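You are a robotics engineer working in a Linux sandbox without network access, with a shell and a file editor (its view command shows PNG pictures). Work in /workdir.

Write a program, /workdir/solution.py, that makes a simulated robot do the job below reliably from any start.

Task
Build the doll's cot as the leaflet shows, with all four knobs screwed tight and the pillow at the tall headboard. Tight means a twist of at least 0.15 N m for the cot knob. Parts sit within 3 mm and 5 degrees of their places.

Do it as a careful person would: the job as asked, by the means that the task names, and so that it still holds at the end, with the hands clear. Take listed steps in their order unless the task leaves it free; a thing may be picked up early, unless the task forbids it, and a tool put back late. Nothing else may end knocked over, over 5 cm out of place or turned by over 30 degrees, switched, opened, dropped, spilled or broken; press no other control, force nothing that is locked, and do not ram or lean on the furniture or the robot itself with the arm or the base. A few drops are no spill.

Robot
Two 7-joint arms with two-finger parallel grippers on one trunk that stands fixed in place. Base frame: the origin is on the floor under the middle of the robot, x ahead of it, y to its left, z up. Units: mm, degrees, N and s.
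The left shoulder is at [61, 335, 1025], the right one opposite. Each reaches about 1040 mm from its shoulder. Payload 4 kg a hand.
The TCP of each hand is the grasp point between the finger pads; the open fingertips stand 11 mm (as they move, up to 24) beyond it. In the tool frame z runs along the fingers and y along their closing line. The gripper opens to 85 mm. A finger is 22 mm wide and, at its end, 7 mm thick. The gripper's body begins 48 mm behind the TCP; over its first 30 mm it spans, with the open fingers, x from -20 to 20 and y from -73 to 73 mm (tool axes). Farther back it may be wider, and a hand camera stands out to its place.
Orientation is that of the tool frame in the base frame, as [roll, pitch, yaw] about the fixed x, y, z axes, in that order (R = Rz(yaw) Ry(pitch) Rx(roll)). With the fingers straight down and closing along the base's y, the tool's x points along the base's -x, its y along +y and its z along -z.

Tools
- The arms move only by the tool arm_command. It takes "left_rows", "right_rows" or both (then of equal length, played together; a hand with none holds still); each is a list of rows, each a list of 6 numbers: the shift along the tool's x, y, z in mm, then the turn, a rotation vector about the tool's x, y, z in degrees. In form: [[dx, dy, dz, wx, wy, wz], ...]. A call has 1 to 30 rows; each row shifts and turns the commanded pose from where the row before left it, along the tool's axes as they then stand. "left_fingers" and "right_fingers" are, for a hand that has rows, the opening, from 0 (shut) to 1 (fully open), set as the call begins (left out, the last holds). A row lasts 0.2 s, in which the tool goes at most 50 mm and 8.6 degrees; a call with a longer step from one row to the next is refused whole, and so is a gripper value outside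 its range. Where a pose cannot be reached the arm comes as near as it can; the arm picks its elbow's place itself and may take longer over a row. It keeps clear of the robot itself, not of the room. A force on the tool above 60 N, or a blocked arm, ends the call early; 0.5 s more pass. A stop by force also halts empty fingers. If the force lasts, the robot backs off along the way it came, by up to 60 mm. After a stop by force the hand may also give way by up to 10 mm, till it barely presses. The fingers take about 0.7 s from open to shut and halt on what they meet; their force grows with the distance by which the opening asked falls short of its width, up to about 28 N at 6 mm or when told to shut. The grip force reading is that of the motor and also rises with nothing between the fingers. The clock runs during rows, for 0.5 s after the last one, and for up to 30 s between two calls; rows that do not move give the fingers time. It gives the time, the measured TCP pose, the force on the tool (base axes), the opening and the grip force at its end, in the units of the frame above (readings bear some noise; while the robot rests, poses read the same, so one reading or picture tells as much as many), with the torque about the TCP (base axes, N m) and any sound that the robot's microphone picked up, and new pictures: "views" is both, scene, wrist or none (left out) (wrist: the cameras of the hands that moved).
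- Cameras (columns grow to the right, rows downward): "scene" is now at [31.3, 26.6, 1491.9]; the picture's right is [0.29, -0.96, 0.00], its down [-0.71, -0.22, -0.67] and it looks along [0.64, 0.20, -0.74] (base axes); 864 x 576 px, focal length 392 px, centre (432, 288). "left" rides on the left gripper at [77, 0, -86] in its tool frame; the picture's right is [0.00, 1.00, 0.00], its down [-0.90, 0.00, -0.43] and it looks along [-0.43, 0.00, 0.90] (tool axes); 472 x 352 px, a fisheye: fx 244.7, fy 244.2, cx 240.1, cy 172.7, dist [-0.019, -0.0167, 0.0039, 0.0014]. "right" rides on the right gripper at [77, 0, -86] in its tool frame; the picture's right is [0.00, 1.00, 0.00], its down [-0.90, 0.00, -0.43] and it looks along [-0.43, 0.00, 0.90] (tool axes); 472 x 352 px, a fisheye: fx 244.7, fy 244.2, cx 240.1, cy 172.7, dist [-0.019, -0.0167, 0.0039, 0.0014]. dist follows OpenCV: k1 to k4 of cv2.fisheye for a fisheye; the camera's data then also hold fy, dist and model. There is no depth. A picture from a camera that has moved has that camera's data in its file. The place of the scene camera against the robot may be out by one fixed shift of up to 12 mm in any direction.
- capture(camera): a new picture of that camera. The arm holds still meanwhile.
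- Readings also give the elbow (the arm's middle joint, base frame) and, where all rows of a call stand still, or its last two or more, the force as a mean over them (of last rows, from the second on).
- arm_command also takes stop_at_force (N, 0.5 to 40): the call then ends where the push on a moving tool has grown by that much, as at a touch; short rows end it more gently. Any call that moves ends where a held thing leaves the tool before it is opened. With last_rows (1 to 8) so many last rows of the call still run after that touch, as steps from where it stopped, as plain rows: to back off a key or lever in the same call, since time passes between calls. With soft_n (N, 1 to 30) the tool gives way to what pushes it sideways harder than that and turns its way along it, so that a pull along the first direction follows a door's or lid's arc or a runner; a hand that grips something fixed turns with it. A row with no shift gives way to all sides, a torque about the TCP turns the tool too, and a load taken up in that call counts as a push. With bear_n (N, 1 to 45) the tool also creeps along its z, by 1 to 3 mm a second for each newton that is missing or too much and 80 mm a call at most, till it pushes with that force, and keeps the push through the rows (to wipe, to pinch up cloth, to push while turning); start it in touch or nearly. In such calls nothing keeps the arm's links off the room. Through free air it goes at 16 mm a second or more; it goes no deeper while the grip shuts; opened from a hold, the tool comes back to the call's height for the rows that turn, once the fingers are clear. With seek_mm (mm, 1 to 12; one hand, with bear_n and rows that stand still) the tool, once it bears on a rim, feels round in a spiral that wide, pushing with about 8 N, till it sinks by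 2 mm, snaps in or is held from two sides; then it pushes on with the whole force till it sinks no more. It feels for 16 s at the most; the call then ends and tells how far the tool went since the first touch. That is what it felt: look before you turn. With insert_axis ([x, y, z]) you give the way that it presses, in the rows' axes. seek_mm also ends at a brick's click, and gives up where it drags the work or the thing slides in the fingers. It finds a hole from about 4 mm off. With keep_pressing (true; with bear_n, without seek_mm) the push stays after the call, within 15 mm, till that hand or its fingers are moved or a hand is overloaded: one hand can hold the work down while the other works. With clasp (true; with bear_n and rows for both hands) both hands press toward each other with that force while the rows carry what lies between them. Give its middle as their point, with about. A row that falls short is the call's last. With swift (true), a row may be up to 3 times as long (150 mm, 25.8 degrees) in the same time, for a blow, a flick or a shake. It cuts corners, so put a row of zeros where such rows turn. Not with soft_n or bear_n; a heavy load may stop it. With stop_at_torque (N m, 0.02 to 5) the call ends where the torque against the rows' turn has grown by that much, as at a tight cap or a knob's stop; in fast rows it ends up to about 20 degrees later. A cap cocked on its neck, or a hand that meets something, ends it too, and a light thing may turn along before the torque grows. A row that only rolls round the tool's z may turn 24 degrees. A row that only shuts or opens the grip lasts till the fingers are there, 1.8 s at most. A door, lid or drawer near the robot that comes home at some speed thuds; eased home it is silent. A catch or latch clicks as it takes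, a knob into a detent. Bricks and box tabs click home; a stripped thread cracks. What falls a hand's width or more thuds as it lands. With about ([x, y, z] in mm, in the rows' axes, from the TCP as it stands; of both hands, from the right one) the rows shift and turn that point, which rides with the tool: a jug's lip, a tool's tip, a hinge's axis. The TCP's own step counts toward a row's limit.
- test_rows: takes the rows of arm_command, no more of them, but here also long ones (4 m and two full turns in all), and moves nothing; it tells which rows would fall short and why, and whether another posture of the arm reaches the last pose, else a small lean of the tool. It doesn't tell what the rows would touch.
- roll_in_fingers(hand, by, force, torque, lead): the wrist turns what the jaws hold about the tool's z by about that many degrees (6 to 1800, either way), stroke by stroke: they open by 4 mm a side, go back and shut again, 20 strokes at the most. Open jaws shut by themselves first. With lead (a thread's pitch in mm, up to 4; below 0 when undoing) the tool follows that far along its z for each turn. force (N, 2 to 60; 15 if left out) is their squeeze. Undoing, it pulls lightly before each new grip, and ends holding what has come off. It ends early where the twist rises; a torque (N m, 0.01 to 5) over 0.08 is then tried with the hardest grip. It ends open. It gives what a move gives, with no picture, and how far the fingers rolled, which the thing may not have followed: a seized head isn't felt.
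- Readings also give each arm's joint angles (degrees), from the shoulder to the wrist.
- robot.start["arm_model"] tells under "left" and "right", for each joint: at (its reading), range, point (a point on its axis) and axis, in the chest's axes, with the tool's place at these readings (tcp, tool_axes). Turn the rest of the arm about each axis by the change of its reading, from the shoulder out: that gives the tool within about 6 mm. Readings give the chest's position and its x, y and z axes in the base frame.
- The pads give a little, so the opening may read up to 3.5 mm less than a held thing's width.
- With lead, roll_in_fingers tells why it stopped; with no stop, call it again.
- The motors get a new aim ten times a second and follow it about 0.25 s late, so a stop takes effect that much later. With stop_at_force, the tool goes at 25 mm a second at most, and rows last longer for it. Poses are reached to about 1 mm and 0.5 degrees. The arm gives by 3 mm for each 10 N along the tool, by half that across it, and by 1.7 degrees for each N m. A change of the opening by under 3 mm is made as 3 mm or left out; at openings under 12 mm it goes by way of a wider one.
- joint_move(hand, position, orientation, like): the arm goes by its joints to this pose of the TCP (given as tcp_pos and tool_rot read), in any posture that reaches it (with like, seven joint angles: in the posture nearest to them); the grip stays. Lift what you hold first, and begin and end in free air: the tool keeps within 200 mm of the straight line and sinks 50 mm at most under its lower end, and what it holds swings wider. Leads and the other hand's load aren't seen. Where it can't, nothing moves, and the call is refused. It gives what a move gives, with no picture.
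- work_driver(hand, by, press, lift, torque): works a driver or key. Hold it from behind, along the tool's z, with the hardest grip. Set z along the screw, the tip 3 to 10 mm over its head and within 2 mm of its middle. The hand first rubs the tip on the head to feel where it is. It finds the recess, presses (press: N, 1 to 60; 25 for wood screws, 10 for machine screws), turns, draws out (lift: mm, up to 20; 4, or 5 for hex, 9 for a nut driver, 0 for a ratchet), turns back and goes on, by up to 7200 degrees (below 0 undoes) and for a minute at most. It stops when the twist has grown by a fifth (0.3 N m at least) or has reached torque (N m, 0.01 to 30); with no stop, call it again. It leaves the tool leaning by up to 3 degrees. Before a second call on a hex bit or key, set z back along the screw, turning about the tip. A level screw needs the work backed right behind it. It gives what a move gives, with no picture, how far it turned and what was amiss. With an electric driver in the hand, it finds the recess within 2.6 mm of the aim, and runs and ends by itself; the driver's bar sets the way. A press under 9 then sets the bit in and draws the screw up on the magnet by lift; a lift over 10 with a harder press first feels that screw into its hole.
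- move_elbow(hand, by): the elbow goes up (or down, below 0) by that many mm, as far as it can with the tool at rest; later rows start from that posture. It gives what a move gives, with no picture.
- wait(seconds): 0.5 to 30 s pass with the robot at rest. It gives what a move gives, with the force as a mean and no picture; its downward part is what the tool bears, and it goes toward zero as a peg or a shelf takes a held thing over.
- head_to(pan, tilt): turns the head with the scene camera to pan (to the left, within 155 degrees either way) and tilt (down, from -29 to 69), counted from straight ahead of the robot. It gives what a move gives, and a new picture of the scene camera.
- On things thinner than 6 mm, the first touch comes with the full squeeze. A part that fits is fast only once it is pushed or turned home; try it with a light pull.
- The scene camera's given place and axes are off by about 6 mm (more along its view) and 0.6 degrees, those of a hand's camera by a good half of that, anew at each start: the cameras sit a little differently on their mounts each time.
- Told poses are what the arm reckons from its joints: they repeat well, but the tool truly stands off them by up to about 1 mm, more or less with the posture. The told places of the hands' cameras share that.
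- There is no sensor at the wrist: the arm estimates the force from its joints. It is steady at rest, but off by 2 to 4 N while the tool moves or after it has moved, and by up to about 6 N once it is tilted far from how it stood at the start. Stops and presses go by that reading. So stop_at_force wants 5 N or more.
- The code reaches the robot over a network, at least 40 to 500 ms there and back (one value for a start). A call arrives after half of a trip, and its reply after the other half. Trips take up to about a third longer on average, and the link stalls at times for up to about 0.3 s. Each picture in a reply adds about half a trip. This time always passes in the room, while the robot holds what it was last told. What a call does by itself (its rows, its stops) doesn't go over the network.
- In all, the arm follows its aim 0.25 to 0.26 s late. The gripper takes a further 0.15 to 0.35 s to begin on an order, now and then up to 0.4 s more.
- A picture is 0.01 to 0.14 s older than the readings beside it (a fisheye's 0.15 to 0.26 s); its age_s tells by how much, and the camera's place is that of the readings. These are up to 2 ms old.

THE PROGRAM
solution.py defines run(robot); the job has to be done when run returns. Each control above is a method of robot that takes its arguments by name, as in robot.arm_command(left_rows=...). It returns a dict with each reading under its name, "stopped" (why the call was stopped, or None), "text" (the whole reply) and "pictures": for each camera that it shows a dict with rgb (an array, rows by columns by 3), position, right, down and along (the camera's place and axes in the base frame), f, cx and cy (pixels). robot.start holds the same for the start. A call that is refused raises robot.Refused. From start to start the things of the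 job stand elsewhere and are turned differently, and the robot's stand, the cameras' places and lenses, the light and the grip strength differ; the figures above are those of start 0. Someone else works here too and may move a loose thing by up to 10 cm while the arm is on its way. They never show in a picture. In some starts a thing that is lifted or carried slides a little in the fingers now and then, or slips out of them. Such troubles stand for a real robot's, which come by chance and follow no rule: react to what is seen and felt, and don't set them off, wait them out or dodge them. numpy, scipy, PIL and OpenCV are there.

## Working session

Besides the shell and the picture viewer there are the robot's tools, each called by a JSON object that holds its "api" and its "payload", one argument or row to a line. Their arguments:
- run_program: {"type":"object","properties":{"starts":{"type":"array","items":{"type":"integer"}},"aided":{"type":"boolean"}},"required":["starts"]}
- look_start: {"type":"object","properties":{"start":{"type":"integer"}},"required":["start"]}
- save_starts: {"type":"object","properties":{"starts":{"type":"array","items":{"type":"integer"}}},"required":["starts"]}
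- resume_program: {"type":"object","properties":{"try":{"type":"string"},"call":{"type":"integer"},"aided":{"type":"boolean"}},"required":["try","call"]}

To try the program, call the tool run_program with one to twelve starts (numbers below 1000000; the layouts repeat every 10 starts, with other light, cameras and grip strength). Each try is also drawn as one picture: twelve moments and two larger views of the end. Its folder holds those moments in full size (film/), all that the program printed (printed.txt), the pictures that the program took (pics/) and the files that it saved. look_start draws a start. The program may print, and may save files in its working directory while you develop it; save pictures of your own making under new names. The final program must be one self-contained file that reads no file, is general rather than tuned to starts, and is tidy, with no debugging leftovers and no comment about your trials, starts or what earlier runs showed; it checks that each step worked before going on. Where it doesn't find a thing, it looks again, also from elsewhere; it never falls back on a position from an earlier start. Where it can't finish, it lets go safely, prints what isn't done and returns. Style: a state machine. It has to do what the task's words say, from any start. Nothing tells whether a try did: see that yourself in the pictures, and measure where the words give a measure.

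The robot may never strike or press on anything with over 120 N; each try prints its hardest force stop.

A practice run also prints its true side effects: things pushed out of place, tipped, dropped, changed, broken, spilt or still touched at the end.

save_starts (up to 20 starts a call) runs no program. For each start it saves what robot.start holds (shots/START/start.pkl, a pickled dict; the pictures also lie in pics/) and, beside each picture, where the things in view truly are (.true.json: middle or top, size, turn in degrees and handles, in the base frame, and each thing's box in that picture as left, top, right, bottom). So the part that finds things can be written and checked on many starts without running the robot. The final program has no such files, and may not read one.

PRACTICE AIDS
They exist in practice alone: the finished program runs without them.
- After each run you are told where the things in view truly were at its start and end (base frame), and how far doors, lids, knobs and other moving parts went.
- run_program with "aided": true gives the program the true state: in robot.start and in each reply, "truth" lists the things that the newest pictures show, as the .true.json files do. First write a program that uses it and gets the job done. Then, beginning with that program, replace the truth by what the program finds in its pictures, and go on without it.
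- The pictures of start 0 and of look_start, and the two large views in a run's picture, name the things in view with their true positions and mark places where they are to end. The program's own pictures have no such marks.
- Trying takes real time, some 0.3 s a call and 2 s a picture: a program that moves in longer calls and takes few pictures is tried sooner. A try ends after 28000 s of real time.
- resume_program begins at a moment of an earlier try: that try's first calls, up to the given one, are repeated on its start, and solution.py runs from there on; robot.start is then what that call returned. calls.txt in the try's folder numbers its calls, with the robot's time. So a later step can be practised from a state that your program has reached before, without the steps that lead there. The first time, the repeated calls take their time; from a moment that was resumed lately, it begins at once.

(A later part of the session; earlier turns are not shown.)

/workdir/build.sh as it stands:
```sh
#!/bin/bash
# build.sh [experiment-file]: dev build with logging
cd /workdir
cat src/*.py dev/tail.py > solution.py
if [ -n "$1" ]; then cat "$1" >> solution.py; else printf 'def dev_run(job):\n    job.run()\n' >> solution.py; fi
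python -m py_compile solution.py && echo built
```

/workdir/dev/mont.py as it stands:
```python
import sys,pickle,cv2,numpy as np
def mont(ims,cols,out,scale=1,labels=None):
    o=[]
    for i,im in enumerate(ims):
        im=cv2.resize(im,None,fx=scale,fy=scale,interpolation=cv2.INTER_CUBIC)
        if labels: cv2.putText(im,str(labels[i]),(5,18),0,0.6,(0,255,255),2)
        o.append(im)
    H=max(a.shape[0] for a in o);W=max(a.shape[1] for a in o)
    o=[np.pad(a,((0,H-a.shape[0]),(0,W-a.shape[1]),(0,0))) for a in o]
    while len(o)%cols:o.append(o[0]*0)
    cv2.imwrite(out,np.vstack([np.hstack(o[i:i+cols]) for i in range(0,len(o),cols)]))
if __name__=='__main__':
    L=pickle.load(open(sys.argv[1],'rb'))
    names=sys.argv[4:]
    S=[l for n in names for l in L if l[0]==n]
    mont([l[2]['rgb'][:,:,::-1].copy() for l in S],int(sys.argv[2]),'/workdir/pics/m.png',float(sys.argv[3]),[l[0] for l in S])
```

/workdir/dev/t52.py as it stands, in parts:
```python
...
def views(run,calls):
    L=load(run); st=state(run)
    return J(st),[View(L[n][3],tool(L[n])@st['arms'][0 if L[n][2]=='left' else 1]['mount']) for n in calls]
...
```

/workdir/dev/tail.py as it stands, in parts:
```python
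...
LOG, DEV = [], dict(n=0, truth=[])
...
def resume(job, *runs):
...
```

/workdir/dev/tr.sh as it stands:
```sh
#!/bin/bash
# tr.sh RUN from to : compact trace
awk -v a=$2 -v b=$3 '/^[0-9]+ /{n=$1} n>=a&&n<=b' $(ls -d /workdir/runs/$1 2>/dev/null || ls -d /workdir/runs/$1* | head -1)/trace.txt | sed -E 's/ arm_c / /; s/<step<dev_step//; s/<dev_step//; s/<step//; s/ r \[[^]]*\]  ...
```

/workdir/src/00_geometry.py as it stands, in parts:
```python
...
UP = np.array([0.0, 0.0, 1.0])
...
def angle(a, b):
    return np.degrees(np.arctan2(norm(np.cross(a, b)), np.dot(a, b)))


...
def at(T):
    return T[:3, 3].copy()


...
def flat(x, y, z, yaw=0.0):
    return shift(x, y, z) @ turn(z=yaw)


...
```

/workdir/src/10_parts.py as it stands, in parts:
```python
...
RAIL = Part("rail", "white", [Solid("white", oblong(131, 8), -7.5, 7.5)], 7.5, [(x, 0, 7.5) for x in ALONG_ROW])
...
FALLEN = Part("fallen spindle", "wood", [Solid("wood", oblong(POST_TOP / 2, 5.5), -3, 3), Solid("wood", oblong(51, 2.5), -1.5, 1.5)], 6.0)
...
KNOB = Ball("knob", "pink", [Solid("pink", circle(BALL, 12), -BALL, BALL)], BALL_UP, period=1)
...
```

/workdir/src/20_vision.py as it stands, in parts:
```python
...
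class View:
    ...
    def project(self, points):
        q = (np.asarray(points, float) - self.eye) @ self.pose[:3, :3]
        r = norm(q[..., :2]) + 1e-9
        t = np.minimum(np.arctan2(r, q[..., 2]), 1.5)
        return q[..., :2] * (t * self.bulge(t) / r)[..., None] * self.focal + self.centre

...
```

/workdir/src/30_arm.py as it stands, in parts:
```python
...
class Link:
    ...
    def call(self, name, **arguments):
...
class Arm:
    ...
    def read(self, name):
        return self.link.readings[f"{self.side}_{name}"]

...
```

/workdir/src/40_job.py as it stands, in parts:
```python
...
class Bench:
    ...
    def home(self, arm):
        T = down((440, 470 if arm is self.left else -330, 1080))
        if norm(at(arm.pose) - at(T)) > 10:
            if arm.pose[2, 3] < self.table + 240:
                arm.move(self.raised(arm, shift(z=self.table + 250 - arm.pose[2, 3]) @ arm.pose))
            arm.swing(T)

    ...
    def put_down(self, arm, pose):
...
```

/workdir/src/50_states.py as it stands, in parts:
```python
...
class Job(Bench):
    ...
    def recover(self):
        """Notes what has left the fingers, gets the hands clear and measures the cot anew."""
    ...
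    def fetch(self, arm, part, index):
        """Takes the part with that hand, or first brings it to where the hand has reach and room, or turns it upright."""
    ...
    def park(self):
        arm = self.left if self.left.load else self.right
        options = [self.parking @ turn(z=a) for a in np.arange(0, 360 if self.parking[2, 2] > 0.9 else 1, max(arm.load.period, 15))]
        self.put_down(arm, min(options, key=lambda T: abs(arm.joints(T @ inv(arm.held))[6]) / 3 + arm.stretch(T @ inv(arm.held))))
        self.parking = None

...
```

```bash
cd /workdir && dev/tr.sh 045_start40 326 372 230 | grep -v truth | head -120
```

```text
326 637.9 l move<set_spindle  p [689.1, 195.6, 904.8] F [-0.1, 2.2, -1.3] op 26.2 0.0 j [16, 53, 12, 49, -9, 79, -99]  
  ## == fetch_fallen
327 638.9 l move<travel<look<<genexpr><find<fetch_fallen  p [689.1, 195.9, 936.6] F [0.2, 0.1, -1.1] op 26.2 0.0 j [16, 52, 12, 45, -9, 84, -99]  
328 642.2 l move<travel<look<<genexpr><find<fetch_fallen {'fingers': 1.0} p [615.5, 266.5, 1056.3] F [-0.2, 3.0, 0.0] op 85.0 0.0 j [3, 36, -7, 54, 4, 90, -9]  
329 643.1 l view<look<<genexpr><find<fetch_fallen {'views': 'wrist'} p [615.5, 266.4, 1056.1] F [0.0, 3.0, 0.1] op 85.0 0.0 j [3, 36, -7, 54, 4, 90, -9]  
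     fit fallen spindle s=0.75 at [548.27 146.42 746.22] yaw 88.57 d [ 0.67 -0.75  0.    0.    0.   -1.43]
     fit fallen spindle s=0.65 at [565.87 151.61 794.22] yaw 89.32 d [-2.13 -0.35  0.    0.    0.   -0.68]
330 645.8 l joint swing<home<look<carry<ferry<fetch<fetch_fallen  p [439.9, 470.2, 1080.4] F [-0.4, 1.8, -0.9] op 85.0 0.1 j [-20, 13, 0, 85, 0, 82, 20]  
331 646.6 r move<travel<look<carry<ferry<fetch<fetch_fallen  p [440.7, -330.0, 1080.2] F [-0.2, -0.2, -1.2] op 36.4 0.1 j [1, 10, 1, 90, 0, 81, 1]  
332 649.3 r move<travel<look<carry<ferry<fetch<fetch_fallen {'fingers': 1.0} p [517.0, -29.6, 1016.2] F [-1.6, 0.9, -1.9] op 85.0 0.0 j [29, 24, -7, 84, 4, 57, -37]  
333 650.1 r view<look<carry<ferry<fetch<fetch_fallen {'views': 'wrist'} p [516.9, -29.8, 1016.5] F [-1.3, 1.0, -2.0] op 85.0 0.1 j [29, 24, -7, 84, 4, 57, -37]  
334 651.2 r move<travel<take<carry<ferry<fetch<fetch_fallen  p [516.9, -29.8, 1016.4] F [-1.4, 0.9, -2.0] op 85.0 0.1 j [29, 24, -7, 84, 4, 57, -37]  
335 655.0 r move<travel<take<carry<ferry<fetch<fetch_fallen {'fingers': 0.49411764705882355} p [565.0, 86.6, 863.3] F [-0.7, 0.2, -1.9] op 42.0 0.0 j [26, 47, -2, 78, -36, 46, -95]  
336 655.9 r view<take<carry<ferry<fetch<fetch_fallen {'views': 'wrist'} p [564.6, 86.8, 863.4] F [-0.9, 0.2, -1.8] op 42.0 0.0 j [27, 47, -2, 78, -36, 46, -95]  
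     fit fallen spindle s=0.00 at [565.87 151.61 794.22] yaw 89.32 d [0. 0. 0. 0. 0. 0.]
337 657.2 r move<home<look<<genexpr><find<take<carry  p [564.8, 87.0, 990.5] F [0.2, -1.5, -2.5] op 42.0 0.1 j [29, 39, 2, 68, -32, 62, -105]  
338 663.4 r joint swing<home<look<<genexpr><find<take<carry  p [439.9, -330.2, 1080.0] F [0.0, 1.1, -0.5] op 42.0 0.0 j [0, 10, 0, 90, 0, 81, 0]  
339 666.5 l move<travel<look<<genexpr><find<take<carry  p [558.8, 151.1, 1057.3] F [-0.8, 1.7, 0.5] op 85.0 0.1 j [15, 31, -8, 62, 4, 87, -23]  
340 667.3 l view<look<<genexpr><find<take<carry<ferry {'views': 'wrist'} p [558.7, 151.5, 1057.6] F [-0.7, 1.8, 0.6] op 85.0 0.1 j [15, 31, -8, 62, 4, 87, -22]  
     fit fallen spindle s=0.50 at [555.04 187.69 746.22] yaw 108.95 d [ 4.14 -0.47  0.    0.    0.    0.95]
341 670.7 l move<travel<look<<genexpr><find<take<carry  p [564.4, 157.1, 1057.1] F [0.2, 1.3, -1.2] op 85.0 0.1 j [7, 33, -23, 61, 12, 88, 42]  
342 671.6 l view<look<<genexpr><find<take<carry<ferry {'views': 'wrist'} p [564.4, 157.2, 1057.2] F [0.3, 1.4, -1.2] op 85.0 0.0 j [7, 33, -23, 61, 12, 88, 42]  
343 676.6 l move<travel<look<<genexpr><find<take<carry  p [568.5, 157.4, 1127.4] F [0.3, 2.0, -0.1] op 85.0 0.1 j [21, 33, 7, 46, -4, 101, -86]  
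344 677.5 l view<look<<genexpr><find<take<carry<ferry {'views': 'wrist'} p [568.5, 157.4, 1127.4] F [0.4, 2.0, -0.1] op 85.0 0.1 j [21, 33, 7, 46, -4, 101, -86]  
     fit fallen spindle s=0.62 at [572.13 151.29 746.22] yaw 113.71 d [-4.86 -0.31  0.    0.    0.   -0.29]
     fit fallen spindle s=0.65 at [775.86 233.41 746.22] yaw 117.48 d [-15.74  -0.91   0.     0.     0.    -8.52]
345 683.8 l joint swing<home<take<carry<ferry<fetch<fetch_fallen  p [439.5, 469.7, 1079.9] F [0.8, 1.9, -0.6] op 85.0 0.0 j [-20, 13, 1, 86, 0, 82, 21]  
  ## TROUBLE fetch_fallen the fallen spindle is out of the right hand's reach
  ## == recover
346 685.3 l recover  p [439.7, 469.7, 1079.8] F [0.9, 2.0, -0.7] op 85.0 0.1 j [-20, 13, 1, 86, 0, 82, 21]  
347 686.2 l grip<recover {'fingers': 1.0} p [439.7, 469.6, 1079.8] F [0.9, 1.8, -0.7] op 85.0 0.0 j [-20, 13, 1, 86, 0, 82, 21]  
348 687.7 r recover  p [440.0, -330.0, 1079.9] F [-0.8, 0.1, -0.8] op 42.0 0.0 j [0, 10, 0, 90, 0, 81, 0]  
349 688.9 r grip<recover {'fingers': 0.6588235294117647} p [440.0, -330.0, 1079.9] F [-0.9, 0.0, -1.1] op 56.0 0.1 j [0, 10, 0, 90, 0, 81, 0]  
350 691.6 l move<travel<look<find_cot<recover  p [617.5, 265.6, 1067.7] F [0.3, 3.0, -1.8] op 85.0 0.0 j [5, 36, -3, 52, 2, 92, -8]  
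351 692.5 l view<look<find_cot<recover {'views': 'wrist'} p [617.3, 265.9, 1068.0] F [0.4, 3.0, -1.7] op 85.0 0.1 j [5, 36, -3, 52, 2, 92, -8]  
     fit cot s=0.46 at [622.55 249.02 772.22] yaw 91.06 d [7.28 7.97 0.   0.   0.   1.06]
     fit cot s=0.46 at [622.55 249.02 772.22] yaw 91.06 d [ 7.28 -1.03  0.    0.    0.    1.06]
     fit cot s=0.58 at [622.35 256.92 772.22] yaw 91.11 d [15.18 -9.83  0.    0.    0.    1.11]
     fit cot s=1.00 at [622.05 266.   772.22] yaw 91.26 d [12.26  8.47  0.    0.    0.    1.26]
     fit cot s=1.00 at [622.05 266.   772.22] yaw 91.26 d [12.26 -0.53  0.    0.    0.    1.26]
     fit cot s=1.00 at [622.05 266.   772.22] yaw 91.26 d [12.26 -9.52  0.    0.    0.    1.26]
     fit cot s=1.00 at [622.05 266.   772.22] yaw 91.26 d [0.26 8.47 0.   0.   0.   1.26]
     fit cot s=1.00 at [622.05 266.   772.22] yaw 91.26 d [ 0.26 -0.52  0.    0.    0.    1.26]
     fit cot s=1.00 at [622.05 266.   772.22] yaw 91.26 d [ 0.26 -9.53  0.    0.    0.    1.26]
     fit cot s=1.00 at [622.05 266.   772.22] yaw 91.26 d [-11.74   8.47   0.     0.     0.     1.26]
     fit cot s=1.00 at [622.05 266.   772.22] yaw 91.26 d [-11.74  -0.53   0.     0.     0.     1.26]
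     fit cot s=1.00 at [622.05 266.   772.22] yaw 91.26 d [-11.74  -9.53   0.     0.     0.     1.26]
     fit cot s=0.50 at [621.8  283.   772.22] yaw 91.31 d [-6.74  8.73  0.    0.    0.    1.31]
     fit cot s=0.50 at [621.79 283.   772.22] yaw 91.32 d [-6.74 -0.27  0.    0.    0.    1.32]
     fit cot s=0.50 at [621.79 283.   772.22] yaw 91.31 d [-6.74 -9.27  0.    0.    0.    1.31]
     fit cot s=1.00 at [622.05 266.   772.22] yaw 91.26 d [ 0.25 -0.53  0.    0.    0.    0.05]
  ## == fetch_fallen
352 695.9 l move<travel<look<carry<ferry<fetch<fetch_fallen  p [515.5, 48.2, 1016.3] F [0.2, 2.1, -2.3] op 85.0 0.0 j [27, 22, -7, 86, 4, 57, -35]  
353 696.8 l view<look<carry<ferry<fetch<fetch_fallen {'views': 'wrist'} p [515.7, 48.4, 1016.3] F [0.1, 2.3, -2.3] op 85.0 0.1 j [27, 22, -7, 86, 4, 57, -35]  
354 697.8 l move<travel<take<carry<ferry<fetch<fetch_fallen  p [515.7, 48.4, 1016.3] F [0.2, 2.3, -2.3] op 85.0 0.2 j [27, 22, -7, 86, 4, 57, -35]  
355 701.3 l move<travel<take<carry<ferry<fetch<fetch_fallen {'fingers': 0.49411764705882355} p [765.5, 251.3, 820.2] F [-0.5, 2.1, -0.6] op 42.3 0.0 j [-8, 65, -27, 46, 12, 64, 55]  
356 702.2 l view<take<carry<ferry<fetch<fetch_fallen {'views': 'wrist'} p [766.0, 251.0, 819.8] F [-0.4, 1.9, 0.3] op 42.3 0.1 j [-8, 65, -27, 46, 12, 64, 55]  
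     fit fallen spindle s=0.53 at [775.67 233.31 746.22] yaw 117.58 d [0.   0.22 0.   0.   0.   0.09]
357 703.6 l move<travel<look<<genexpr><find<take<carry  p [766.2, 251.3, 935.3] F [0.9, 3.2, -0.4] op 42.3 0.0 j [-6, 60, -27, 35, 11, 80, 55]  
358 706.3 l move<travel<look<<genexpr><find<take<carry {'fingers': 1.0} p [688.7, 244.5, 1046.7] F [1.0, 3.7, -2.2] op 85.0 0.0 j [2, 36, -13, 59, 8, 71, -13]  
359 707.1 l view<look<<genexpr><find<take<carry<ferry {'views': 'wrist'} p [688.8, 244.5, 1046.5] F [0.9, 3.8, -2.3] op 85.0 0.0 j [2, 36, -13, 59, 8, 71, -13]  
     fit fallen spindle s=0.95 at [812.87 310.24 746.22] yaw 75.77 d [-1.35  0.72  0.    0.    0.   -2.23]
     fit fallen spindle s=0.95 at [787.18 213.42 746.22] yaw 117.79 d [ 0.35  0.58  0.    0.    0.   -2.21]
     fit fallen spindle s=0.50 at [909.27 214.69 746.22] yaw 82.36 d [ 0.   -3.48  0.    0.    0.    4.36]
360 708.1 l move<travel<take<carry<ferry<fetch<fetch_fallen  p [688.8, 244.6, 1046.6] F [0.8, 3.7, -2.2] op 85.0 0.1 j [2, 36, -13, 59, 8, 71, -13]  
361 710.8 l move<travel<take<carry<ferry<fetch<fetch_fallen {'fingers': 0.49411764705882355} p [800.4, 294.5, 822.3] F [-0.4, 1.7, -1.1] op 41.6 0.1 j [9, 66, 4, 38, 9, 67, -56]  
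362 711.7 l view<take<carry<ferry<fetch<fetch_fallen {'views': 'wrist'} p [799.7, 295.5, 820.2] F [-0.4, 1.6, -3.0] op 41.6 0.0 j [9, 66, 4, 38, 9, 67, -56]  
     fit fallen spindle s=0.97 at [812.21 309.5  746.22] yaw 75.95 d [-0.89  0.46  0.    0.    0.    0.17]
363 712.8 l move<take<carry<ferry<fetch<fetch_fallen  p [802.4, 299.3, 793.7] F [-1.2, 2.3, -1.6] op 41.6 0.0 j [8, 68, 4, 38, 9, 65, -56]  
364 713.9 l move<settle<take<carry<ferry<fetch<fetch_fallen  p [803.2, 299.8, 794.7] F [-1.7, 4.0, -1.8] op 41.6 0.0 j [8, 68, 4, 38, 9, 65, -56]  
365 716.2 l slide<feel<take<carry<ferry<fetch<fetch_fallen {'stop_at_force': 9} p [809.1, 305.1, 768.0] F [-0.4, 2.5, 0.4] op 41.6 0.0 j [8, 71, 4, 36, 9, 64, -56]  
366 717.2 l move<settle<take<carry<ferry<fetch<fetch_fallen  p [807.5, 305.6, 767.7] F [0.4, 3.1, 1.1] op 41.6 0.1 j [8, 71, 4, 37, 9, 63, -56]  
367 718.3 l move<settle<take<carry<ferry<fetch<fetch_fallen  p [808.2, 304.9, 766.7] F [-0.8, 2.2, 0.6] op 41.6 0.2 j [8, 71, 4, 37, 9, 63, -56]  
368 720.1 l grip<take<carry<ferry<fetch<fetch_fallen {'fingers': 0.0} p [808.2, 304.8, 768.0] F [0.2, 3.1, 1.7] op 11.5 27.9 j [8, 71, 4, 37, 9, 63, -56]  
369 721.1 l move<lift<take<carry<ferry<fetch<fetch_fallen  p [807.9, 305.1, 795.7] F [-0.1, 2.6, -1.3] op 11.5 27.7 j [8, 69, 4, 36, 9, 66, -55]  
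370 722.6 l move<lift<take<carry<ferry<fetch<fetch_fallen  p [793.2, 305.2, 936.6] F [-0.4, 1.5, 0.7] op 11.5 28.0 j [8, 61, 5, 28, 8, 82, -52]  
  ## == park
371 726.8 l move<travel<put_down<park  p [638.2, 8.7, 779.5] F [-2.4, 1.9, -1.6] op 11.5 28.1 j [21, 54, -15, 76, 19, 37, -12]  
372 728.9 l slide<feel<put_down<park {'stop_at_force': 7} p [639.6, 9.5, 767.8] F [-0.5, 2.4, 1.0] op 11.5 27.4 j [21, 56, -14, 76, 20, 36, -12]  
```

```bash
cd /workdir && dev/tr.sh 045_start40 507 546 230 | grep -v truth | head -90
```

```text
507 1013.0 l view<look<find_cot<recover {'views': 'wrist'} p [616.7, 265.0, 1067.9] F [-0.9, 3.4, 1.2] op 85.0 0.0 j [5, 36, -3, 52, 2, 92, -8]  
     fit cot s=0.44 at [622.36 248.95 772.22] yaw 91.10 d [7.56 8.15 0.   0.   0.   1.1 ]
     fit cot s=0.44 at [622.36 248.95 772.22] yaw 91.10 d [ 7.56 -0.85  0.    0.    0.    1.1 ]
     fit cot s=0.46 at [622.3  252.47 772.22] yaw 91.12 d [11.08 -9.79  0.    0.    0.    1.12]
     fit cot s=0.99 at [621.89 266.08 772.22] yaw 91.22 d [12.69  8.62  0.    0.    0.    1.22]
     fit cot s=0.99 at [621.89 266.08 772.22] yaw 91.22 d [12.69 -0.38  0.    0.    0.    1.22]
     fit cot s=0.99 at [621.89 266.08 772.22] yaw 91.22 d [12.69 -9.38  0.    0.    0.    1.22]
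     fit cot s=0.99 at [621.89 266.08 772.22] yaw 91.22 d [0.69 8.62 0.   0.   0.   1.22]
     fit cot s=0.99 at [621.89 266.08 772.22] yaw 91.22 d [ 0.69 -0.38  0.    0.    0.    1.22]
     fit cot s=0.99 at [621.89 266.08 772.22] yaw 91.22 d [ 0.69 -9.38  0.    0.    0.    1.22]
     fit cot s=0.99 at [621.89 266.08 772.22] yaw 91.22 d [-11.31   8.62   0.     0.     0.     1.22]
     fit cot s=0.99 at [621.89 266.08 772.22] yaw 91.22 d [-11.31  -0.38   0.     0.     0.     1.22]
     fit cot s=0.99 at [621.89 266.08 772.22] yaw 91.22 d [-11.31  -9.38   0.     0.     0.     1.22]
     fit cot s=0.48 at [621.63 283.03 772.22] yaw 91.30 d [-6.36  8.87  0.    0.    0.    1.3 ]
     fit cot s=0.48 at [621.63 283.02 772.22] yaw 91.30 d [-6.37 -0.13  0.    0.    0.    1.3 ]
     fit cot s=0.48 at [621.63 283.02 772.22] yaw 91.30 d [-6.37 -9.13  0.    0.    0.    1.3 ]
     fit cot s=0.99 at [621.89 266.08 772.22] yaw 91.22 d [ 0.68 -0.4   0.    0.    0.    0.13]
  ## == fetch_fallen
508 1016.5 l move<travel<look<carry<ferry<fetch<fetch_fallen  p [516.0, 48.4, 1017.0] F [-2.0, 2.9, 0.7] op 85.0 0.1 j [27, 22, -6, 86, 4, 57, -35]  
509 1017.4 l view<look<carry<ferry<fetch<fetch_fallen {'views': 'wrist'} p [516.1, 48.5, 1016.8] F [-2.2, 3.0, 0.8] op 85.0 0.0 j [27, 22, -6, 86, 4, 57, -35]  
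510 1018.5 l move<travel<take<carry<ferry<fetch<fetch_fallen  p [516.1, 48.5, 1016.9] F [-2.3, 3.0, 0.7] op 85.0 0.0 j [27, 22, -6, 86, 4, 57, -35]  
511 1022.7 l move<travel<take<carry<ferry<fetch<fetch_fallen {'fingers': 0.49411764705882355} p [556.9, 200.0, 867.2] F [-1.1, 3.3, 0.9] op 42.3 0.0 j [27, 38, 20, 88, -15, 56, -116]  
512 1023.5 l view<take<carry<ferry<fetch<fetch_fallen {'views': 'wrist'} p [556.7, 199.9, 868.0] F [-1.0, 3.3, 0.9] op 42.3 0.1 j [27, 38, 20, 88, -15, 56, -116]  
     fit fallen spindle s=0.61 at [567.3  177.52 794.22] yaw 120.44 d [-0.01 -0.64  0.    0.    0.    6.71]
513 1024.5 l move<take<carry<ferry<fetch<fetch_fallen  p [555.3, 199.2, 840.8] F [-0.1, 3.3, 0.5] op 42.3 0.1 j [27, 40, 20, 90, -16, 52, -122]  
514 1025.6 l move<settle<take<carry<ferry<fetch<fetch_fallen  p [554.6, 199.5, 840.7] F [-0.9, 4.5, 0.2] op 42.3 0.1 j [27, 40, 20, 90, -16, 52, -122]  
515 1026.7 l move<settle<take<carry<ferry<fetch<fetch_fallen  p [554.6, 199.5, 841.1] F [-1.3, 3.5, 0.7] op 42.3 0.1 j [27, 40, 20, 90, -16, 53, -122]  
516 1028.7 l slide<feel<take<carry<ferry<fetch<fetch_fallen {'stop_at_force': 9} p [554.6, 198.0, 813.2] F [-2.0, 2.7, 2.1] op 42.3 0.1 j [26, 43, 19, 91, -17, 49, -121]  
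517 1029.8 l move<settle<take<carry<ferry<fetch<fetch_fallen  p [554.6, 199.3, 813.7] F [-2.2, 3.2, 1.8] op 42.3 0.1 j [26, 43, 19, 91, -17, 49, -121]  
518 1031.3 l grip<take<carry<ferry<fetch<fetch_fallen {'fingers': 0.0} p [554.6, 199.2, 813.8] F [-2.1, 3.2, 1.8] op 0.0 20.0 j [26, 43, 19, 91, -17, 49, -121]  
519 1033.0 l grip<take<carry<ferry<fetch<fetch_fallen {'fingers': 0.49411764705882355} p [554.6, 199.2, 813.8] F [-2.2, 3.0, 1.8] op 42.3 0.0 j [26, 43, 19, 91, -17, 49, -121]  
520 1034.0 l move<take<carry<ferry<fetch<fetch_fallen  p [554.4, 199.2, 868.3] F [-0.3, 3.6, -1.7] op 42.3 0.1 j [28, 38, 21, 89, -16, 56, -122]  
  ## TROUBLE fetch_fallen the fallen spindle is not between the fingers
  ## == recover
521 1035.5 l recover  p [554.4, 199.3, 868.0] F [-0.3, 3.6, -1.6] op 42.3 0.0 j [27, 38, 21, 89, -16, 56, -122]  
522 1036.8 l grip<recover {'fingers': 0.6623529411764706} p [554.5, 199.3, 868.1] F [-0.3, 3.7, -1.3] op 56.3 0.1 j [27, 38, 21, 89, -16, 56, -122]  
523 1037.8 l move<recover  p [554.3, 198.6, 917.4] F [-0.5, 1.3, 0.6] op 56.3 0.1 j [28, 34, 22, 85, -14, 63, -124]  
524 1039.3 r recover  p [440.1, -329.8, 1079.9] F [-0.9, -0.4, -1.1] op 55.6 0.0 j [0, 10, 0, 90, 0, 81, 0]  
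525 1040.6 r grip<recover {'fingers': 0.8188235294117646} p [440.1, -329.8, 1079.9] F [-1.0, -0.6, -1.0] op 69.6 0.1 j [0, 10, 0, 90, 0, 81, 0]  
526 1041.6 l move<home<recover  p [553.9, 199.1, 991.5] F [-0.6, 3.5, -0.1] op 56.3 0.0 j [29, 30, 24, 77, -12, 74, -125]  
527 1049.8 l joint swing<home<recover  p [440.1, 469.7, 1080.3] F [-0.7, 1.3, -0.8] op 56.3 0.1 j [-20, 13, 1, 85, 0, 82, 20]  
528 1052.5 l move<travel<look<find_cot<recover  p [617.2, 265.4, 1067.5] F [-1.1, 1.9, 0.1] op 56.3 0.1 j [5, 36, -3, 52, 2, 92, -7]  
529 1053.4 l view<look<find_cot<recover {'views': 'wrist'} p [617.0, 265.9, 1067.5] F [-0.8, 1.6, 0.0] op 56.3 0.0 j [5, 36, -3, 52, 2, 92, -7]  
     fit cot s=0.43 at [622.38 249.26 772.22] yaw 91.07 d [7.18 8.51 0.   0.   0.   1.07]
     fit cot s=0.43 at [622.38 249.26 772.22] yaw 91.07 d [ 7.18 -0.49  0.    0.    0.    1.07]
     fit cot s=0.55 at [622.21 256.18 772.22] yaw 91.12 d [14.1  -9.32  0.    0.    0.    1.12]
     fit cot s=0.98 at [621.95 265.97 772.22] yaw 91.21 d [11.89  8.94  0.    0.    0.    1.21]
     fit cot s=0.98 at [621.95 265.97 772.22] yaw 91.21 d [11.89 -0.06  0.    0.    0.    1.21]
     fit cot s=0.98 at [621.95 265.97 772.22] yaw 91.21 d [11.89 -9.06  0.    0.    0.    1.21]
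     fit cot s=0.98 at [621.95 265.97 772.22] yaw 91.21 d [-0.11  8.94  0.    0.    0.    1.21]
     fit cot s=0.98 at [621.95 265.97 772.22] yaw 91.21 d [-0.11 -0.06  0.    0.    0.    1.21]
     fit cot s=0.98 at [621.95 265.97 772.22] yaw 91.21 d [-0.11 -9.06  0.    0.    0.    1.21]
     fit cot s=0.98 at [621.95 265.97 772.22] yaw 91.21 d [-12.11   8.94   0.     0.     0.     1.21]
     fit cot s=0.98 at [621.95 265.97 772.22] yaw 91.21 d [-12.11  -0.06   0.     0.     0.     1.21]
     fit cot s=0.98 at [621.95 265.97 772.22] yaw 91.21 d [-12.11  -9.06   0.     0.     0.     1.21]
     fit cot s=0.46 at [621.72 283.04 772.22] yaw 91.22 d [-7.04  9.17  0.    0.    0.    1.22]
     fit cot s=0.46 at [621.72 283.04 772.22] yaw 91.22 d [-7.04  0.17  0.    0.    0.    1.22]
     fit cot s=0.46 at [621.72 283.04 772.22] yaw 91.22 d [-7.04 -8.83  0.    0.    0.    1.22]
     fit cot s=0.98 at [621.95 265.97 772.22] yaw 91.21 d [-0.12 -0.06  0.    0.    0.   -0.01]
  ## == fetch_fallen
530 1056.7 l joint swing<home<look<carry<ferry<fetch<fetch_fallen  p [440.3, 470.4, 1080.0] F [-0.7, 2.0, -0.9] op 56.3 0.2 j [-20, 13, 0, 85, 0, 82, 20]  
531 1057.6 r move<travel<look<carry<ferry<fetch<fetch_fallen  p [440.1, -329.8, 1080.0] F [-0.8, -0.2, -1.4] op 69.6 0.0 j [0, 10, 0, 90, 0, 81, 0]  
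532 1060.1 r move<travel<look<carry<ferry<fetch<fetch_fallen {'fingers': 1.0} p [516.3, -29.9, 1016.0] F [-1.1, -1.0, -1.0] op 85.0 0.1 j [28, 24, -8, 84, 5, 58, -38]  
533 1060.9 r view<look<carry<ferry<fetch<fetch_fallen {'views': 'wrist'} p [516.3, -29.7, 1016.0] F [-1.2, -1.0, -1.0] op 85.0 0.0 j [28, 24, -8, 84, 5, 58, -38]  
534 1062.0 r move<travel<take<carry<ferry<fetch<fetch_fallen  p [516.3, -29.7, 1016.0] F [-1.1, -0.8, -1.3] op 85.0 0.0 j [28, 24, -8, 84, 5, 58, -38]  
535 1067.1 r move<travel<take<carry<ferry<fetch<fetch_fallen {'fingers': 0.49411764705882355} p [511.3, 209.0, 864.1] F [-1.1, -0.1, -0.3] op 42.3 0.0 j [58, 67, -20, 36, 49, 84, 77]  
536 1068.0 r view<take<carry<ferry<fetch<fetch_fallen {'views': 'wrist'} p [511.3, 208.8, 863.6] F [-0.9, -0.3, -0.2] op 42.3 0.1 j [58, 67, -20, 36, 49, 84, 77]  
     fit fallen spindle s=0.94 at [574.3  175.07 794.22] yaw 144.69 d [-5.66 -4.79  0.    0.    0.   24.25]
537 1069.5 r move<take<carry<ferry<fetch<fetch_fallen  p [523.7, 179.7, 840.0] F [-1.1, 0.7, -0.4] op 42.3 0.0 j [48, 57, -24, 67, 57, 60, 84]  
538 1071.8 r slide<feel<take<carry<ferry<fetch<fetch_fallen {'stop_at_force': 9} p [537.0, 178.5, 815.0] F [-0.8, 0.1, 0.4] op 42.3 0.0 j [48, 59, -23, 66, 58, 58, 84]  
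539 1072.9 r move<settle<take<carry<ferry<fetch<fetch_fallen  p [537.9, 178.9, 816.3] F [-0.9, -0.1, -0.5] op 42.3 0.1 j [47, 59, -23, 66, 58, 58, 84]  
540 1074.0 r move<settle<take<carry<ferry<fetch<fetch_fallen  p [537.8, 177.9, 814.8] F [-0.1, 0.4, -0.2] op 42.3 0.0 j [48, 59, -23, 66, 59, 58, 83]  
541 1075.0 r move<settle<take<carry<ferry<fetch<fetch_fallen  p [537.6, 178.5, 816.5] F [0.3, 0.2, -1.2] op 42.3 0.0 j [48, 59, -23, 66, 58, 58, 83]  
542 1076.1 r move<settle<take<carry<ferry<fetch<fetch_fallen  p [537.6, 178.4, 815.4] F [0.4, -0.1, -1.0] op 42.3 0.0 j [48, 59, -23, 66, 59, 58, 83]  
543 1078.1 r grip<take<carry<ferry<fetch<fetch_fallen {'fingers': 0.0} p [537.6, 178.4, 815.4] F [0.2, -0.3, -1.0] op 0.0 22.8 j [48, 59, -23, 66, 59, 58, 83]  
544 1079.7 r grip<take<carry<ferry<fetch<fetch_fallen {'fingers': 0.49411764705882355} p [537.6, 178.4, 815.4] F [0.3, 0.1, -1.0] op 42.3 0.1 j [48, 59, -23, 66, 59, 58, 83]  
545 1080.8 r move<take<carry<ferry<fetch<fetch_fallen  p [510.4, 181.0, 862.7] F [0.7, 0.4, -0.4] op 42.3 0.2 j [49, 54, -25, 67, 56, 62, 84]  
  ## TROUBLE fetch_fallen the fallen spindle is not between the fingers
```

```bash
cd /workdir && tail -2 runs/043_start40/calls.txt | cut -c1-200; cat runs/043_start40/printed.txt | cut -c1-300; cat > dev/e13.py <<'EOF'
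def shown(job,kind):
    job.link.call('capture',camera='scene')
    print('   TRUE',' '.join(f"({t['centre'][0]:.0f},{t['centre'][1]:.0f},{t['centre'][2]:.0f})@{t.get('yaw')}/{t.get('tilt')}" for t in DEV['truth'] if kind in t['name']))
def dev_run(job):
    resume(job,'043_start40')
    job.loose.setdefault(FALLEN, []); DEV['loud']=1
    job.dropped={KNOB}; job.lost=None; job.parking=None
    print([at(T) for T in job.loose[KNOB]],[at(T) for T in job.loose[RAIL]])
    job.loose[KNOB]=[flat(615,-52,756),flat(613,121,756),flat(598,240,804)]
    shown(job,'knob')
    done=[]
    for k in range(3):
        for attempt in range(7):
            try:
                job.fetch(job.left,KNOB,0 if attempt==0 else len(job.loose[KNOB])-1)
                if job.parking is None:
                    print('taken upright', job.left.opening)
                    job.put_down(job.left,flat(560+45*k,900-40*k,756)); done.append(job.loose[KNOB].pop()); job.home(job.left); shown(job,'knob'); break
                print('parking',at(job.parking),angle(job.parking[:3,2],UP), 'opening',job.left.opening,job.right.opening)
                job.park(); job.home(job.left); shown(job,'knob')
            except Trouble as t:
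                print('TROUBLE',t); job.recover()
                if attempt==0: job.loose[KNOB].append(job.loose[KNOB].pop(0))
        else: job.loose[KNOB].pop()
EOF
./build.sh dev/e13.py
```

```text
493 860.8 s arm_command
494 863.8 s joint_move
restored state of call 343
040_start40 343 fetch_rail 0.2
[352 628.2] LOST rail [537.4  742.93 940.02]
40 (538,741,747)@91.0/0 (585,742,747)@-90.0/0
[371 654.2] LOST rail [538.04 740.99 938.12]
80 (555,739,747)@85.0/180 (586,742,747)@-91.0/0
the rail is out of the left hand's reach
there is no free place for the rail
there is no free place for the rail
there is no free place for the rail
-0.5 (615,-52,753)@117.0/132 (556,-6,754)@-109.0/0
0.0 (615,-52,753)@117.0/132 (613,121,753)@-101.0/132
0.4 (615,-52,753)@117.0/132 (613,121,753)@-101.0/132
0.8 (615,-52,753)@117.0/132 (613,121,753)@-101.0/132
END ['rails (2)', 'knobs (4)', 'pillow (1)']
built
```

{"api": "resume_program", "payload": {
  "try": "043_start40",
  "call": 494,
  "aided": true
}}

```text
start 40: the program ran to its end; ended at 1451 s after 330 calls; force stops 0; side effects: cot knob on the floor; cot knob is still touched; picture: runs/046_start40/film.png
truly, at the start (base frame, mm): cot base middle [803.0, 255.0, 764.0], turned -98.0 degrees; cot headboard middle [749.0, 549.0, 748.0], turned -168.0 degrees; cot footboard middle [829.0, -23.0, 748.0], turned -147.0 degrees; cot spindle middle [580.0, 565.0, 798.0], turned -90.0 degrees; cot spindle middle [580.0, 525.0, 798.0], turned -90.0 degrees; cot spindle middle [580.0, 485.0, 798.0], turned -90.0 degrees; cot spindle middle [580.0, 445.0, 798.0], turned -90.0 degrees; cot spindle middle [620.0, 565.0, 798.0], turned -90.0 degrees; cot spindle middle [620.0, 525.0, 798.0], turned -90.0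 degrees; cot spindle middle [620.0, 485.0, 798.0], turned -90.0 degrees; cot spindle middle [620.0, 445.0, 798.0], turned -90.0 degrees; cot rail middle [555.0, 241.0, 747.0], turned -78.0 degrees; cot rail middle [632.0, 232.0, 747.0], turned 95.0 degrees; cot pillow middle [641.0, -93.0, 751.0], turned -64.0 degrees; cot knob middle [538.0, 73.0, 754.0], turned 165.0 degrees; cot knob middle [556.0, -6.0, 754.0], turned -109.0 degrees
truly, at the end (base frame, mm): cot base middle [620.0, 266.0, 764.0], turned -89.0 degrees; cot headboard middle [622.0, 145.0, 828.0], turned -89.0 degrees; cot footboard middle [618.0, 388.0, 820.0], turned 90.0 degrees; cot spindle middle [553.0, 338.0, 814.0], turned -90.0 degrees; cot spindle middle [555.0, 242.0, 814.0], turned -89.0 degrees; cot spindle middle [685.0, 339.0, 814.0], turned -89.0 degrees; cot spindle middle [687.0, 243.0, 814.0], turned -89.0 degrees; cot spindle middle [554.0, 289.0, 814.0], turned -90.0 degrees; cot spindle middle [555.0, 193.0, 814.0], turned -89.0 degrees; cot spindle middle [686.0, 292.0, 814.0], turned -89.0 degrees; cot spindle middle [687.0, 195.0, 814.0], turned -89.0 degrees; cot rail middle [555.0, 739.0, 747.0], turned 85.0 degrees; cot rail middle [586.0, 742.0, 747.0], turned -91.0 degrees; cot pillow middle [641.0, -93.0, 751.0], turned -64.0 degrees; cot knob middle [686.0, 697.0, 752.0], turned -121.0 degrees; cot knob middle [582.0, 837.0, 826.0], turned -26.0 degrees
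132
[530 922.2] knob axis [542.35   8.61 753.16] [ 0.97 -0.    0.26]
parking [638.01 695.15 756.22] 62.0 opening 24.1 84.7
   TRUE (673,704,753)@63.0/132 (613,121,753)@-101.0/132
[563 982.8] knob axis [672.54 703.51 753.58] [-0.6  -0.44 -0.67]
TROUBLE the fingers met something over the knob
[591 1030.8] knob axis [672.57 703.48 753.36] [-0.55 -0.5  -0.67]
TROUBLE the fingers met something over the knob
[618 1077.4] knob axis [672.51 703.96 752.25] [-0.55 -0.5  -0.67]
parking [560.    10.   756.22] 0.0 opening 24.5 84.7
   TRUE (556,6,753)@-25.0/132 (613,121,753)@-101.0/132
[643 1123.6] knob axis [555.92   7.   753.08] [-0.15  0.73 -0.67]
parking [638.01 695.15 756.22] 62.0 opening 24.1 84.7
   TRUE (644,695,752)@-104.0/102 (613,121,753)@-101.0/132
[675 1180.9] knob axis [645.41 695.28 753.21] [ 0.96 -0.1   0.26]
parking [638.01 699.15 756.22] 62.0 opening 24.1 84.7
   TRUE (686,697,752)@-121.0/102 (613,121,753)@-101.0/132
[705 1231.2] knob axis [612.83 120.36 751.71] [-0.71 -0.23 -0.67]
parking [560.    10.   756.22] 0.0 opening 85.0 24.5
   TRUE (686,697,752)@-121.0/102 (554,13,753)@174.0/164
[733 1285.5] knob axis [555.04  12.9  753.63] [0. 0. 1.]
taken upright 24.5
TROUBLE the left hand did not get there
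[756 1329.7] knob axis [594.79 247.43 800.17] [-0.5   0.55 -0.67]
parking [560.    10.   756.22] 0.0 opening 23.4 85.0
   TRUE (686,697,752)@-121.0/102 (553,754,768)@-116.0/165
[782 1371.9] knob axis [568.17   6.93 753.01] [-0.6   0.44 -0.67]
parking [638.01 677.15 756.22] 62.0 opening 24.5 85.0
   TRUE (686,697,752)@-121.0/102 (553,754,768)@-116.0/165
[811 1428.0] knob axis [553.72 754.13 768.68] [0. 0. 1.]
taken upright 24.1
TROUBLE the left hand did not get there
Traceback (most recent call last):
  File "solution.py", line 1649, in run
    dev_run(job)
    ~~~~~~~^^^^^
  File "solution.py", line 1681, in dev_run
    job.fetch(job.left,KNOB,0 if attempt==0 else len(job.loose[KNOB])-1)
    ~~~~~~~~~^^^^^^^^^^^^^^^^^^^^^^^^^^^^^^^^^^^^^^^^^^^^^^^^^^^^^^^^^^^
  File "solution.py", line 1220, in fetch
    tipped = part in self.dropped and part in RIGHTING and self.lies_tipped(part, index)
                                                           ~~~~~~~~~~~~~~~~^^^^^^^^^^^^^
  File "solution.py", line 838, in lies_tipped
    pose = self.loose[part][index] = self.find(part, self.loose[part][index])
                                                     ~~~~~~~~~~~~~~~~^^^^^^^
IndexError: list index out of range
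END ['rails (2)', 'knobs (4)', 'pillow (1)']
```

```bash
cd /workdir; head -20 runs/046_start40/printed.txt | cut -c1-250; grep -n "lies_tipped" runs/046_start40/trace.txt | grep "view<" | awk '{print $1, $3}' | tr '\n' ' '; cat dev/v.py
```

```text
restored state of call 494
043_start40 494 fetch_rail 0.24
[] [array([556.35, 740.33, 747.72]), array([585.03, 741.93, 747.72])]
   TRUE (615,-52,753)@117.0/132 (613,121,753)@-101.0/132
[503 877.3] knob axis [615.52 -51.41 753.47] [ 0.3   0.68 -0.67]
parking [560.    10.   756.22] 0.0 opening 85.0 24.1
   TRUE (541,8,752)@81.0/103 (613,121,753)@-101.0/132
[530 922.2] knob axis [542.35   8.61 753.16] [ 0.97 -0.    0.26]
parking [638.01 695.15 756.22] 62.0 opening 24.1 84.7
   TRUE (673,704,753)@63.0/132 (613,121,753)@-101.0/132
[563 982.8] knob axis [672.54 703.51 753.58] [-0.6  -0.44 -0.67]
TROUBLE the fingers met something over the knob
[591 1030.8] knob axis [672.57 703.48 753.36] [-0.55 -0.5  -0.67]
TROUBLE the fingers met something over the knob
[618 1077.4] knob axis [672.51 703.96 752.25] [-0.55 -0.5  -0.67]
parking [560.    10.   756.22] 0.0 opening 24.5 84.7
   TRUE (556,6,753)@-25.0/132 (613,121,753)@-101.0/132
[643 1123.6] knob axis [555.92   7.   753.08] [-0.15  0.73 -0.67]
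parking [638.01 695.15 756.22] 62.0 opening 24.1 84.7
   TRUE (644,695,752)@-104.0/102 (613,121,753)@-101.0/132
4:497 r 8:499 r 11:501 r 14:503 r 42:524 r 47:526 r 50:528 r 53:530 r 87:557 l 91:559 l 94:561 l 97:563 l 142:585 l 146:587 l 149:589 l 152:591 l 196:612 l 200:614 l 203:616 l 206:618 l 232:637 r 237:639 r 240:641 r 243:643 r 276:669 l 280:671 l 283:673 l 286:675 l 317:699 l 321:701 l 324:703 l 327:705 l 356:727 r 360:729 r 363:731 r 366:733 r 388:750 l 394:752 l 397:754 l 400:756 l 427:776 r 431:778 r 434:780 r 437:782 r 467:805 l 473:807 l 476:809 l 479:811 l import pickle,glob,sys,json
import numpy as np
np.set_printoptions(precision=2,suppress=True,linewidth=170)
for f in sorted(glob.glob('/workdir/src/*.py')): exec(compile(open(f).read(),f,'exec'))
sys.path.insert(0,'/workdir/dev')
from mont import mont
def overlay(view,items,S=2):
    im=cv2.resize(np.ascontiguousarray(view.rgb[:,:,::-1]),None,fx=S,fy=S,interpolation=cv2.INTER_CUBIC)
    for part,T in items:
        p,w,o=part.outline(place(inv(T),view.eye))
        for pts,c in ((p,(0,0,255)),(part.holes,(0,255,255))):
            if len(pts):
                for u in view.project(place(T,pts)):
                    x,y=np.int32(np.round((u+.5)*S-.5))
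                    if 0<=x<im.shape[1] and 0<=y<im.shape[0]: cv2.circle(im,(int(x),int(y)),1,c,-1)
    return im
def classes(view):
    m=view.masks; im=np.full(view.rgb.shape,90,np.uint8)
    for k,c in dict(table=(0,140,0),white=(255,255,255),blue=(255,150,100),pink=(180,80,255),yellow=(0,255,255),brown=(20,70,140)).items(): im[m[k]]=c
    im[~m['clear']]//=4
    return im
def rundir(run):
    return (glob.glob(f'/workdir/runs/{run}') or glob.glob(f'/workdir/runs/{run}*'))[0]
def load(run):
    f=open(rundir(run)+'/log.pkl','rb'); o={}
    while True:
        try: e=pickle.load(f)
        except EOFError: return o
        o[e[0]]=e
class U(pickle.Unpickler):
    def persistent_load(self,k): return globals()[k]
def state(run,call=10**9):
    f=open(rundir(run)+'/states.pkl','rb'); best=None
    while True:
        try: n,d=U(f).load()
        except EOFError: return best
        if n<=call or best is None: best=d
def tool(e,side=None):
    side=side or e[2]
    return frame(e[4][side+'_tcp_pos'],Rotation.from_euler('xyz',e[4][side+'_tool_rot'],degrees=True).as_matrix())
def getview(L,n,st=None):
    e=L[n]
    return View(e[3],tool(e)@(MOUNT if st is None else st['arms'][e[2]=='right']['mount']))
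```

```bash
cd /workdir && cat > dev/t53.py <<'EOF'
exec(open('/workdir/dev/t52.py').read().split("if __name__")[0])
cases=[((497,499,501,503),(615.5,-51.4,753),132),((524,526,528,530),(542,8.6,753),103),((557,559,561,563),(672.5,703.5,753),132),((669,671,673,675),(645,695,753),102),((727,729,731,733),(555,13,753),164),((750,752,754,756),(595,247,801),0)]
ims=[];lab=[]
for calls,p,tilt in cases:
    job,vs=views('046_start40',calls)
    for v in vs:
        u=v.project(np.array(p)); x,y=np.int32(u); r=22
        im=cv2.resize(np.ascontiguousarray(v.rgb[y-r:y+r,x-r:x+r,::-1]),None,fx=5,fy=5,interpolation=cv2.INTER_CUBIC); ims.append(im); lab.append(str(tilt))
mont(ims,4,'/workdir/pics/m.png',1.0,lab)
EOF
python dev/t53.py
```

```text
Traceback (most recent call last):
  File "/workdir/dev/t53.py", line 1, in <module>
    exec(open('/workdir/dev/t52.py').read().split("if __name__")[0])
    ~~~~^^^^^^^^^^^^^^^^^^^^^^^^^^^^^^^^^^^^^^^^^^^^^^^^^^^^^^^^^^^^
  File "<string>", line 2
    exec(open('/workdir/dev/t46.py').read().split("\n",1)[1].split("
                                                                   ^
SyntaxError: unterminated string literal (detected at line 2)
```

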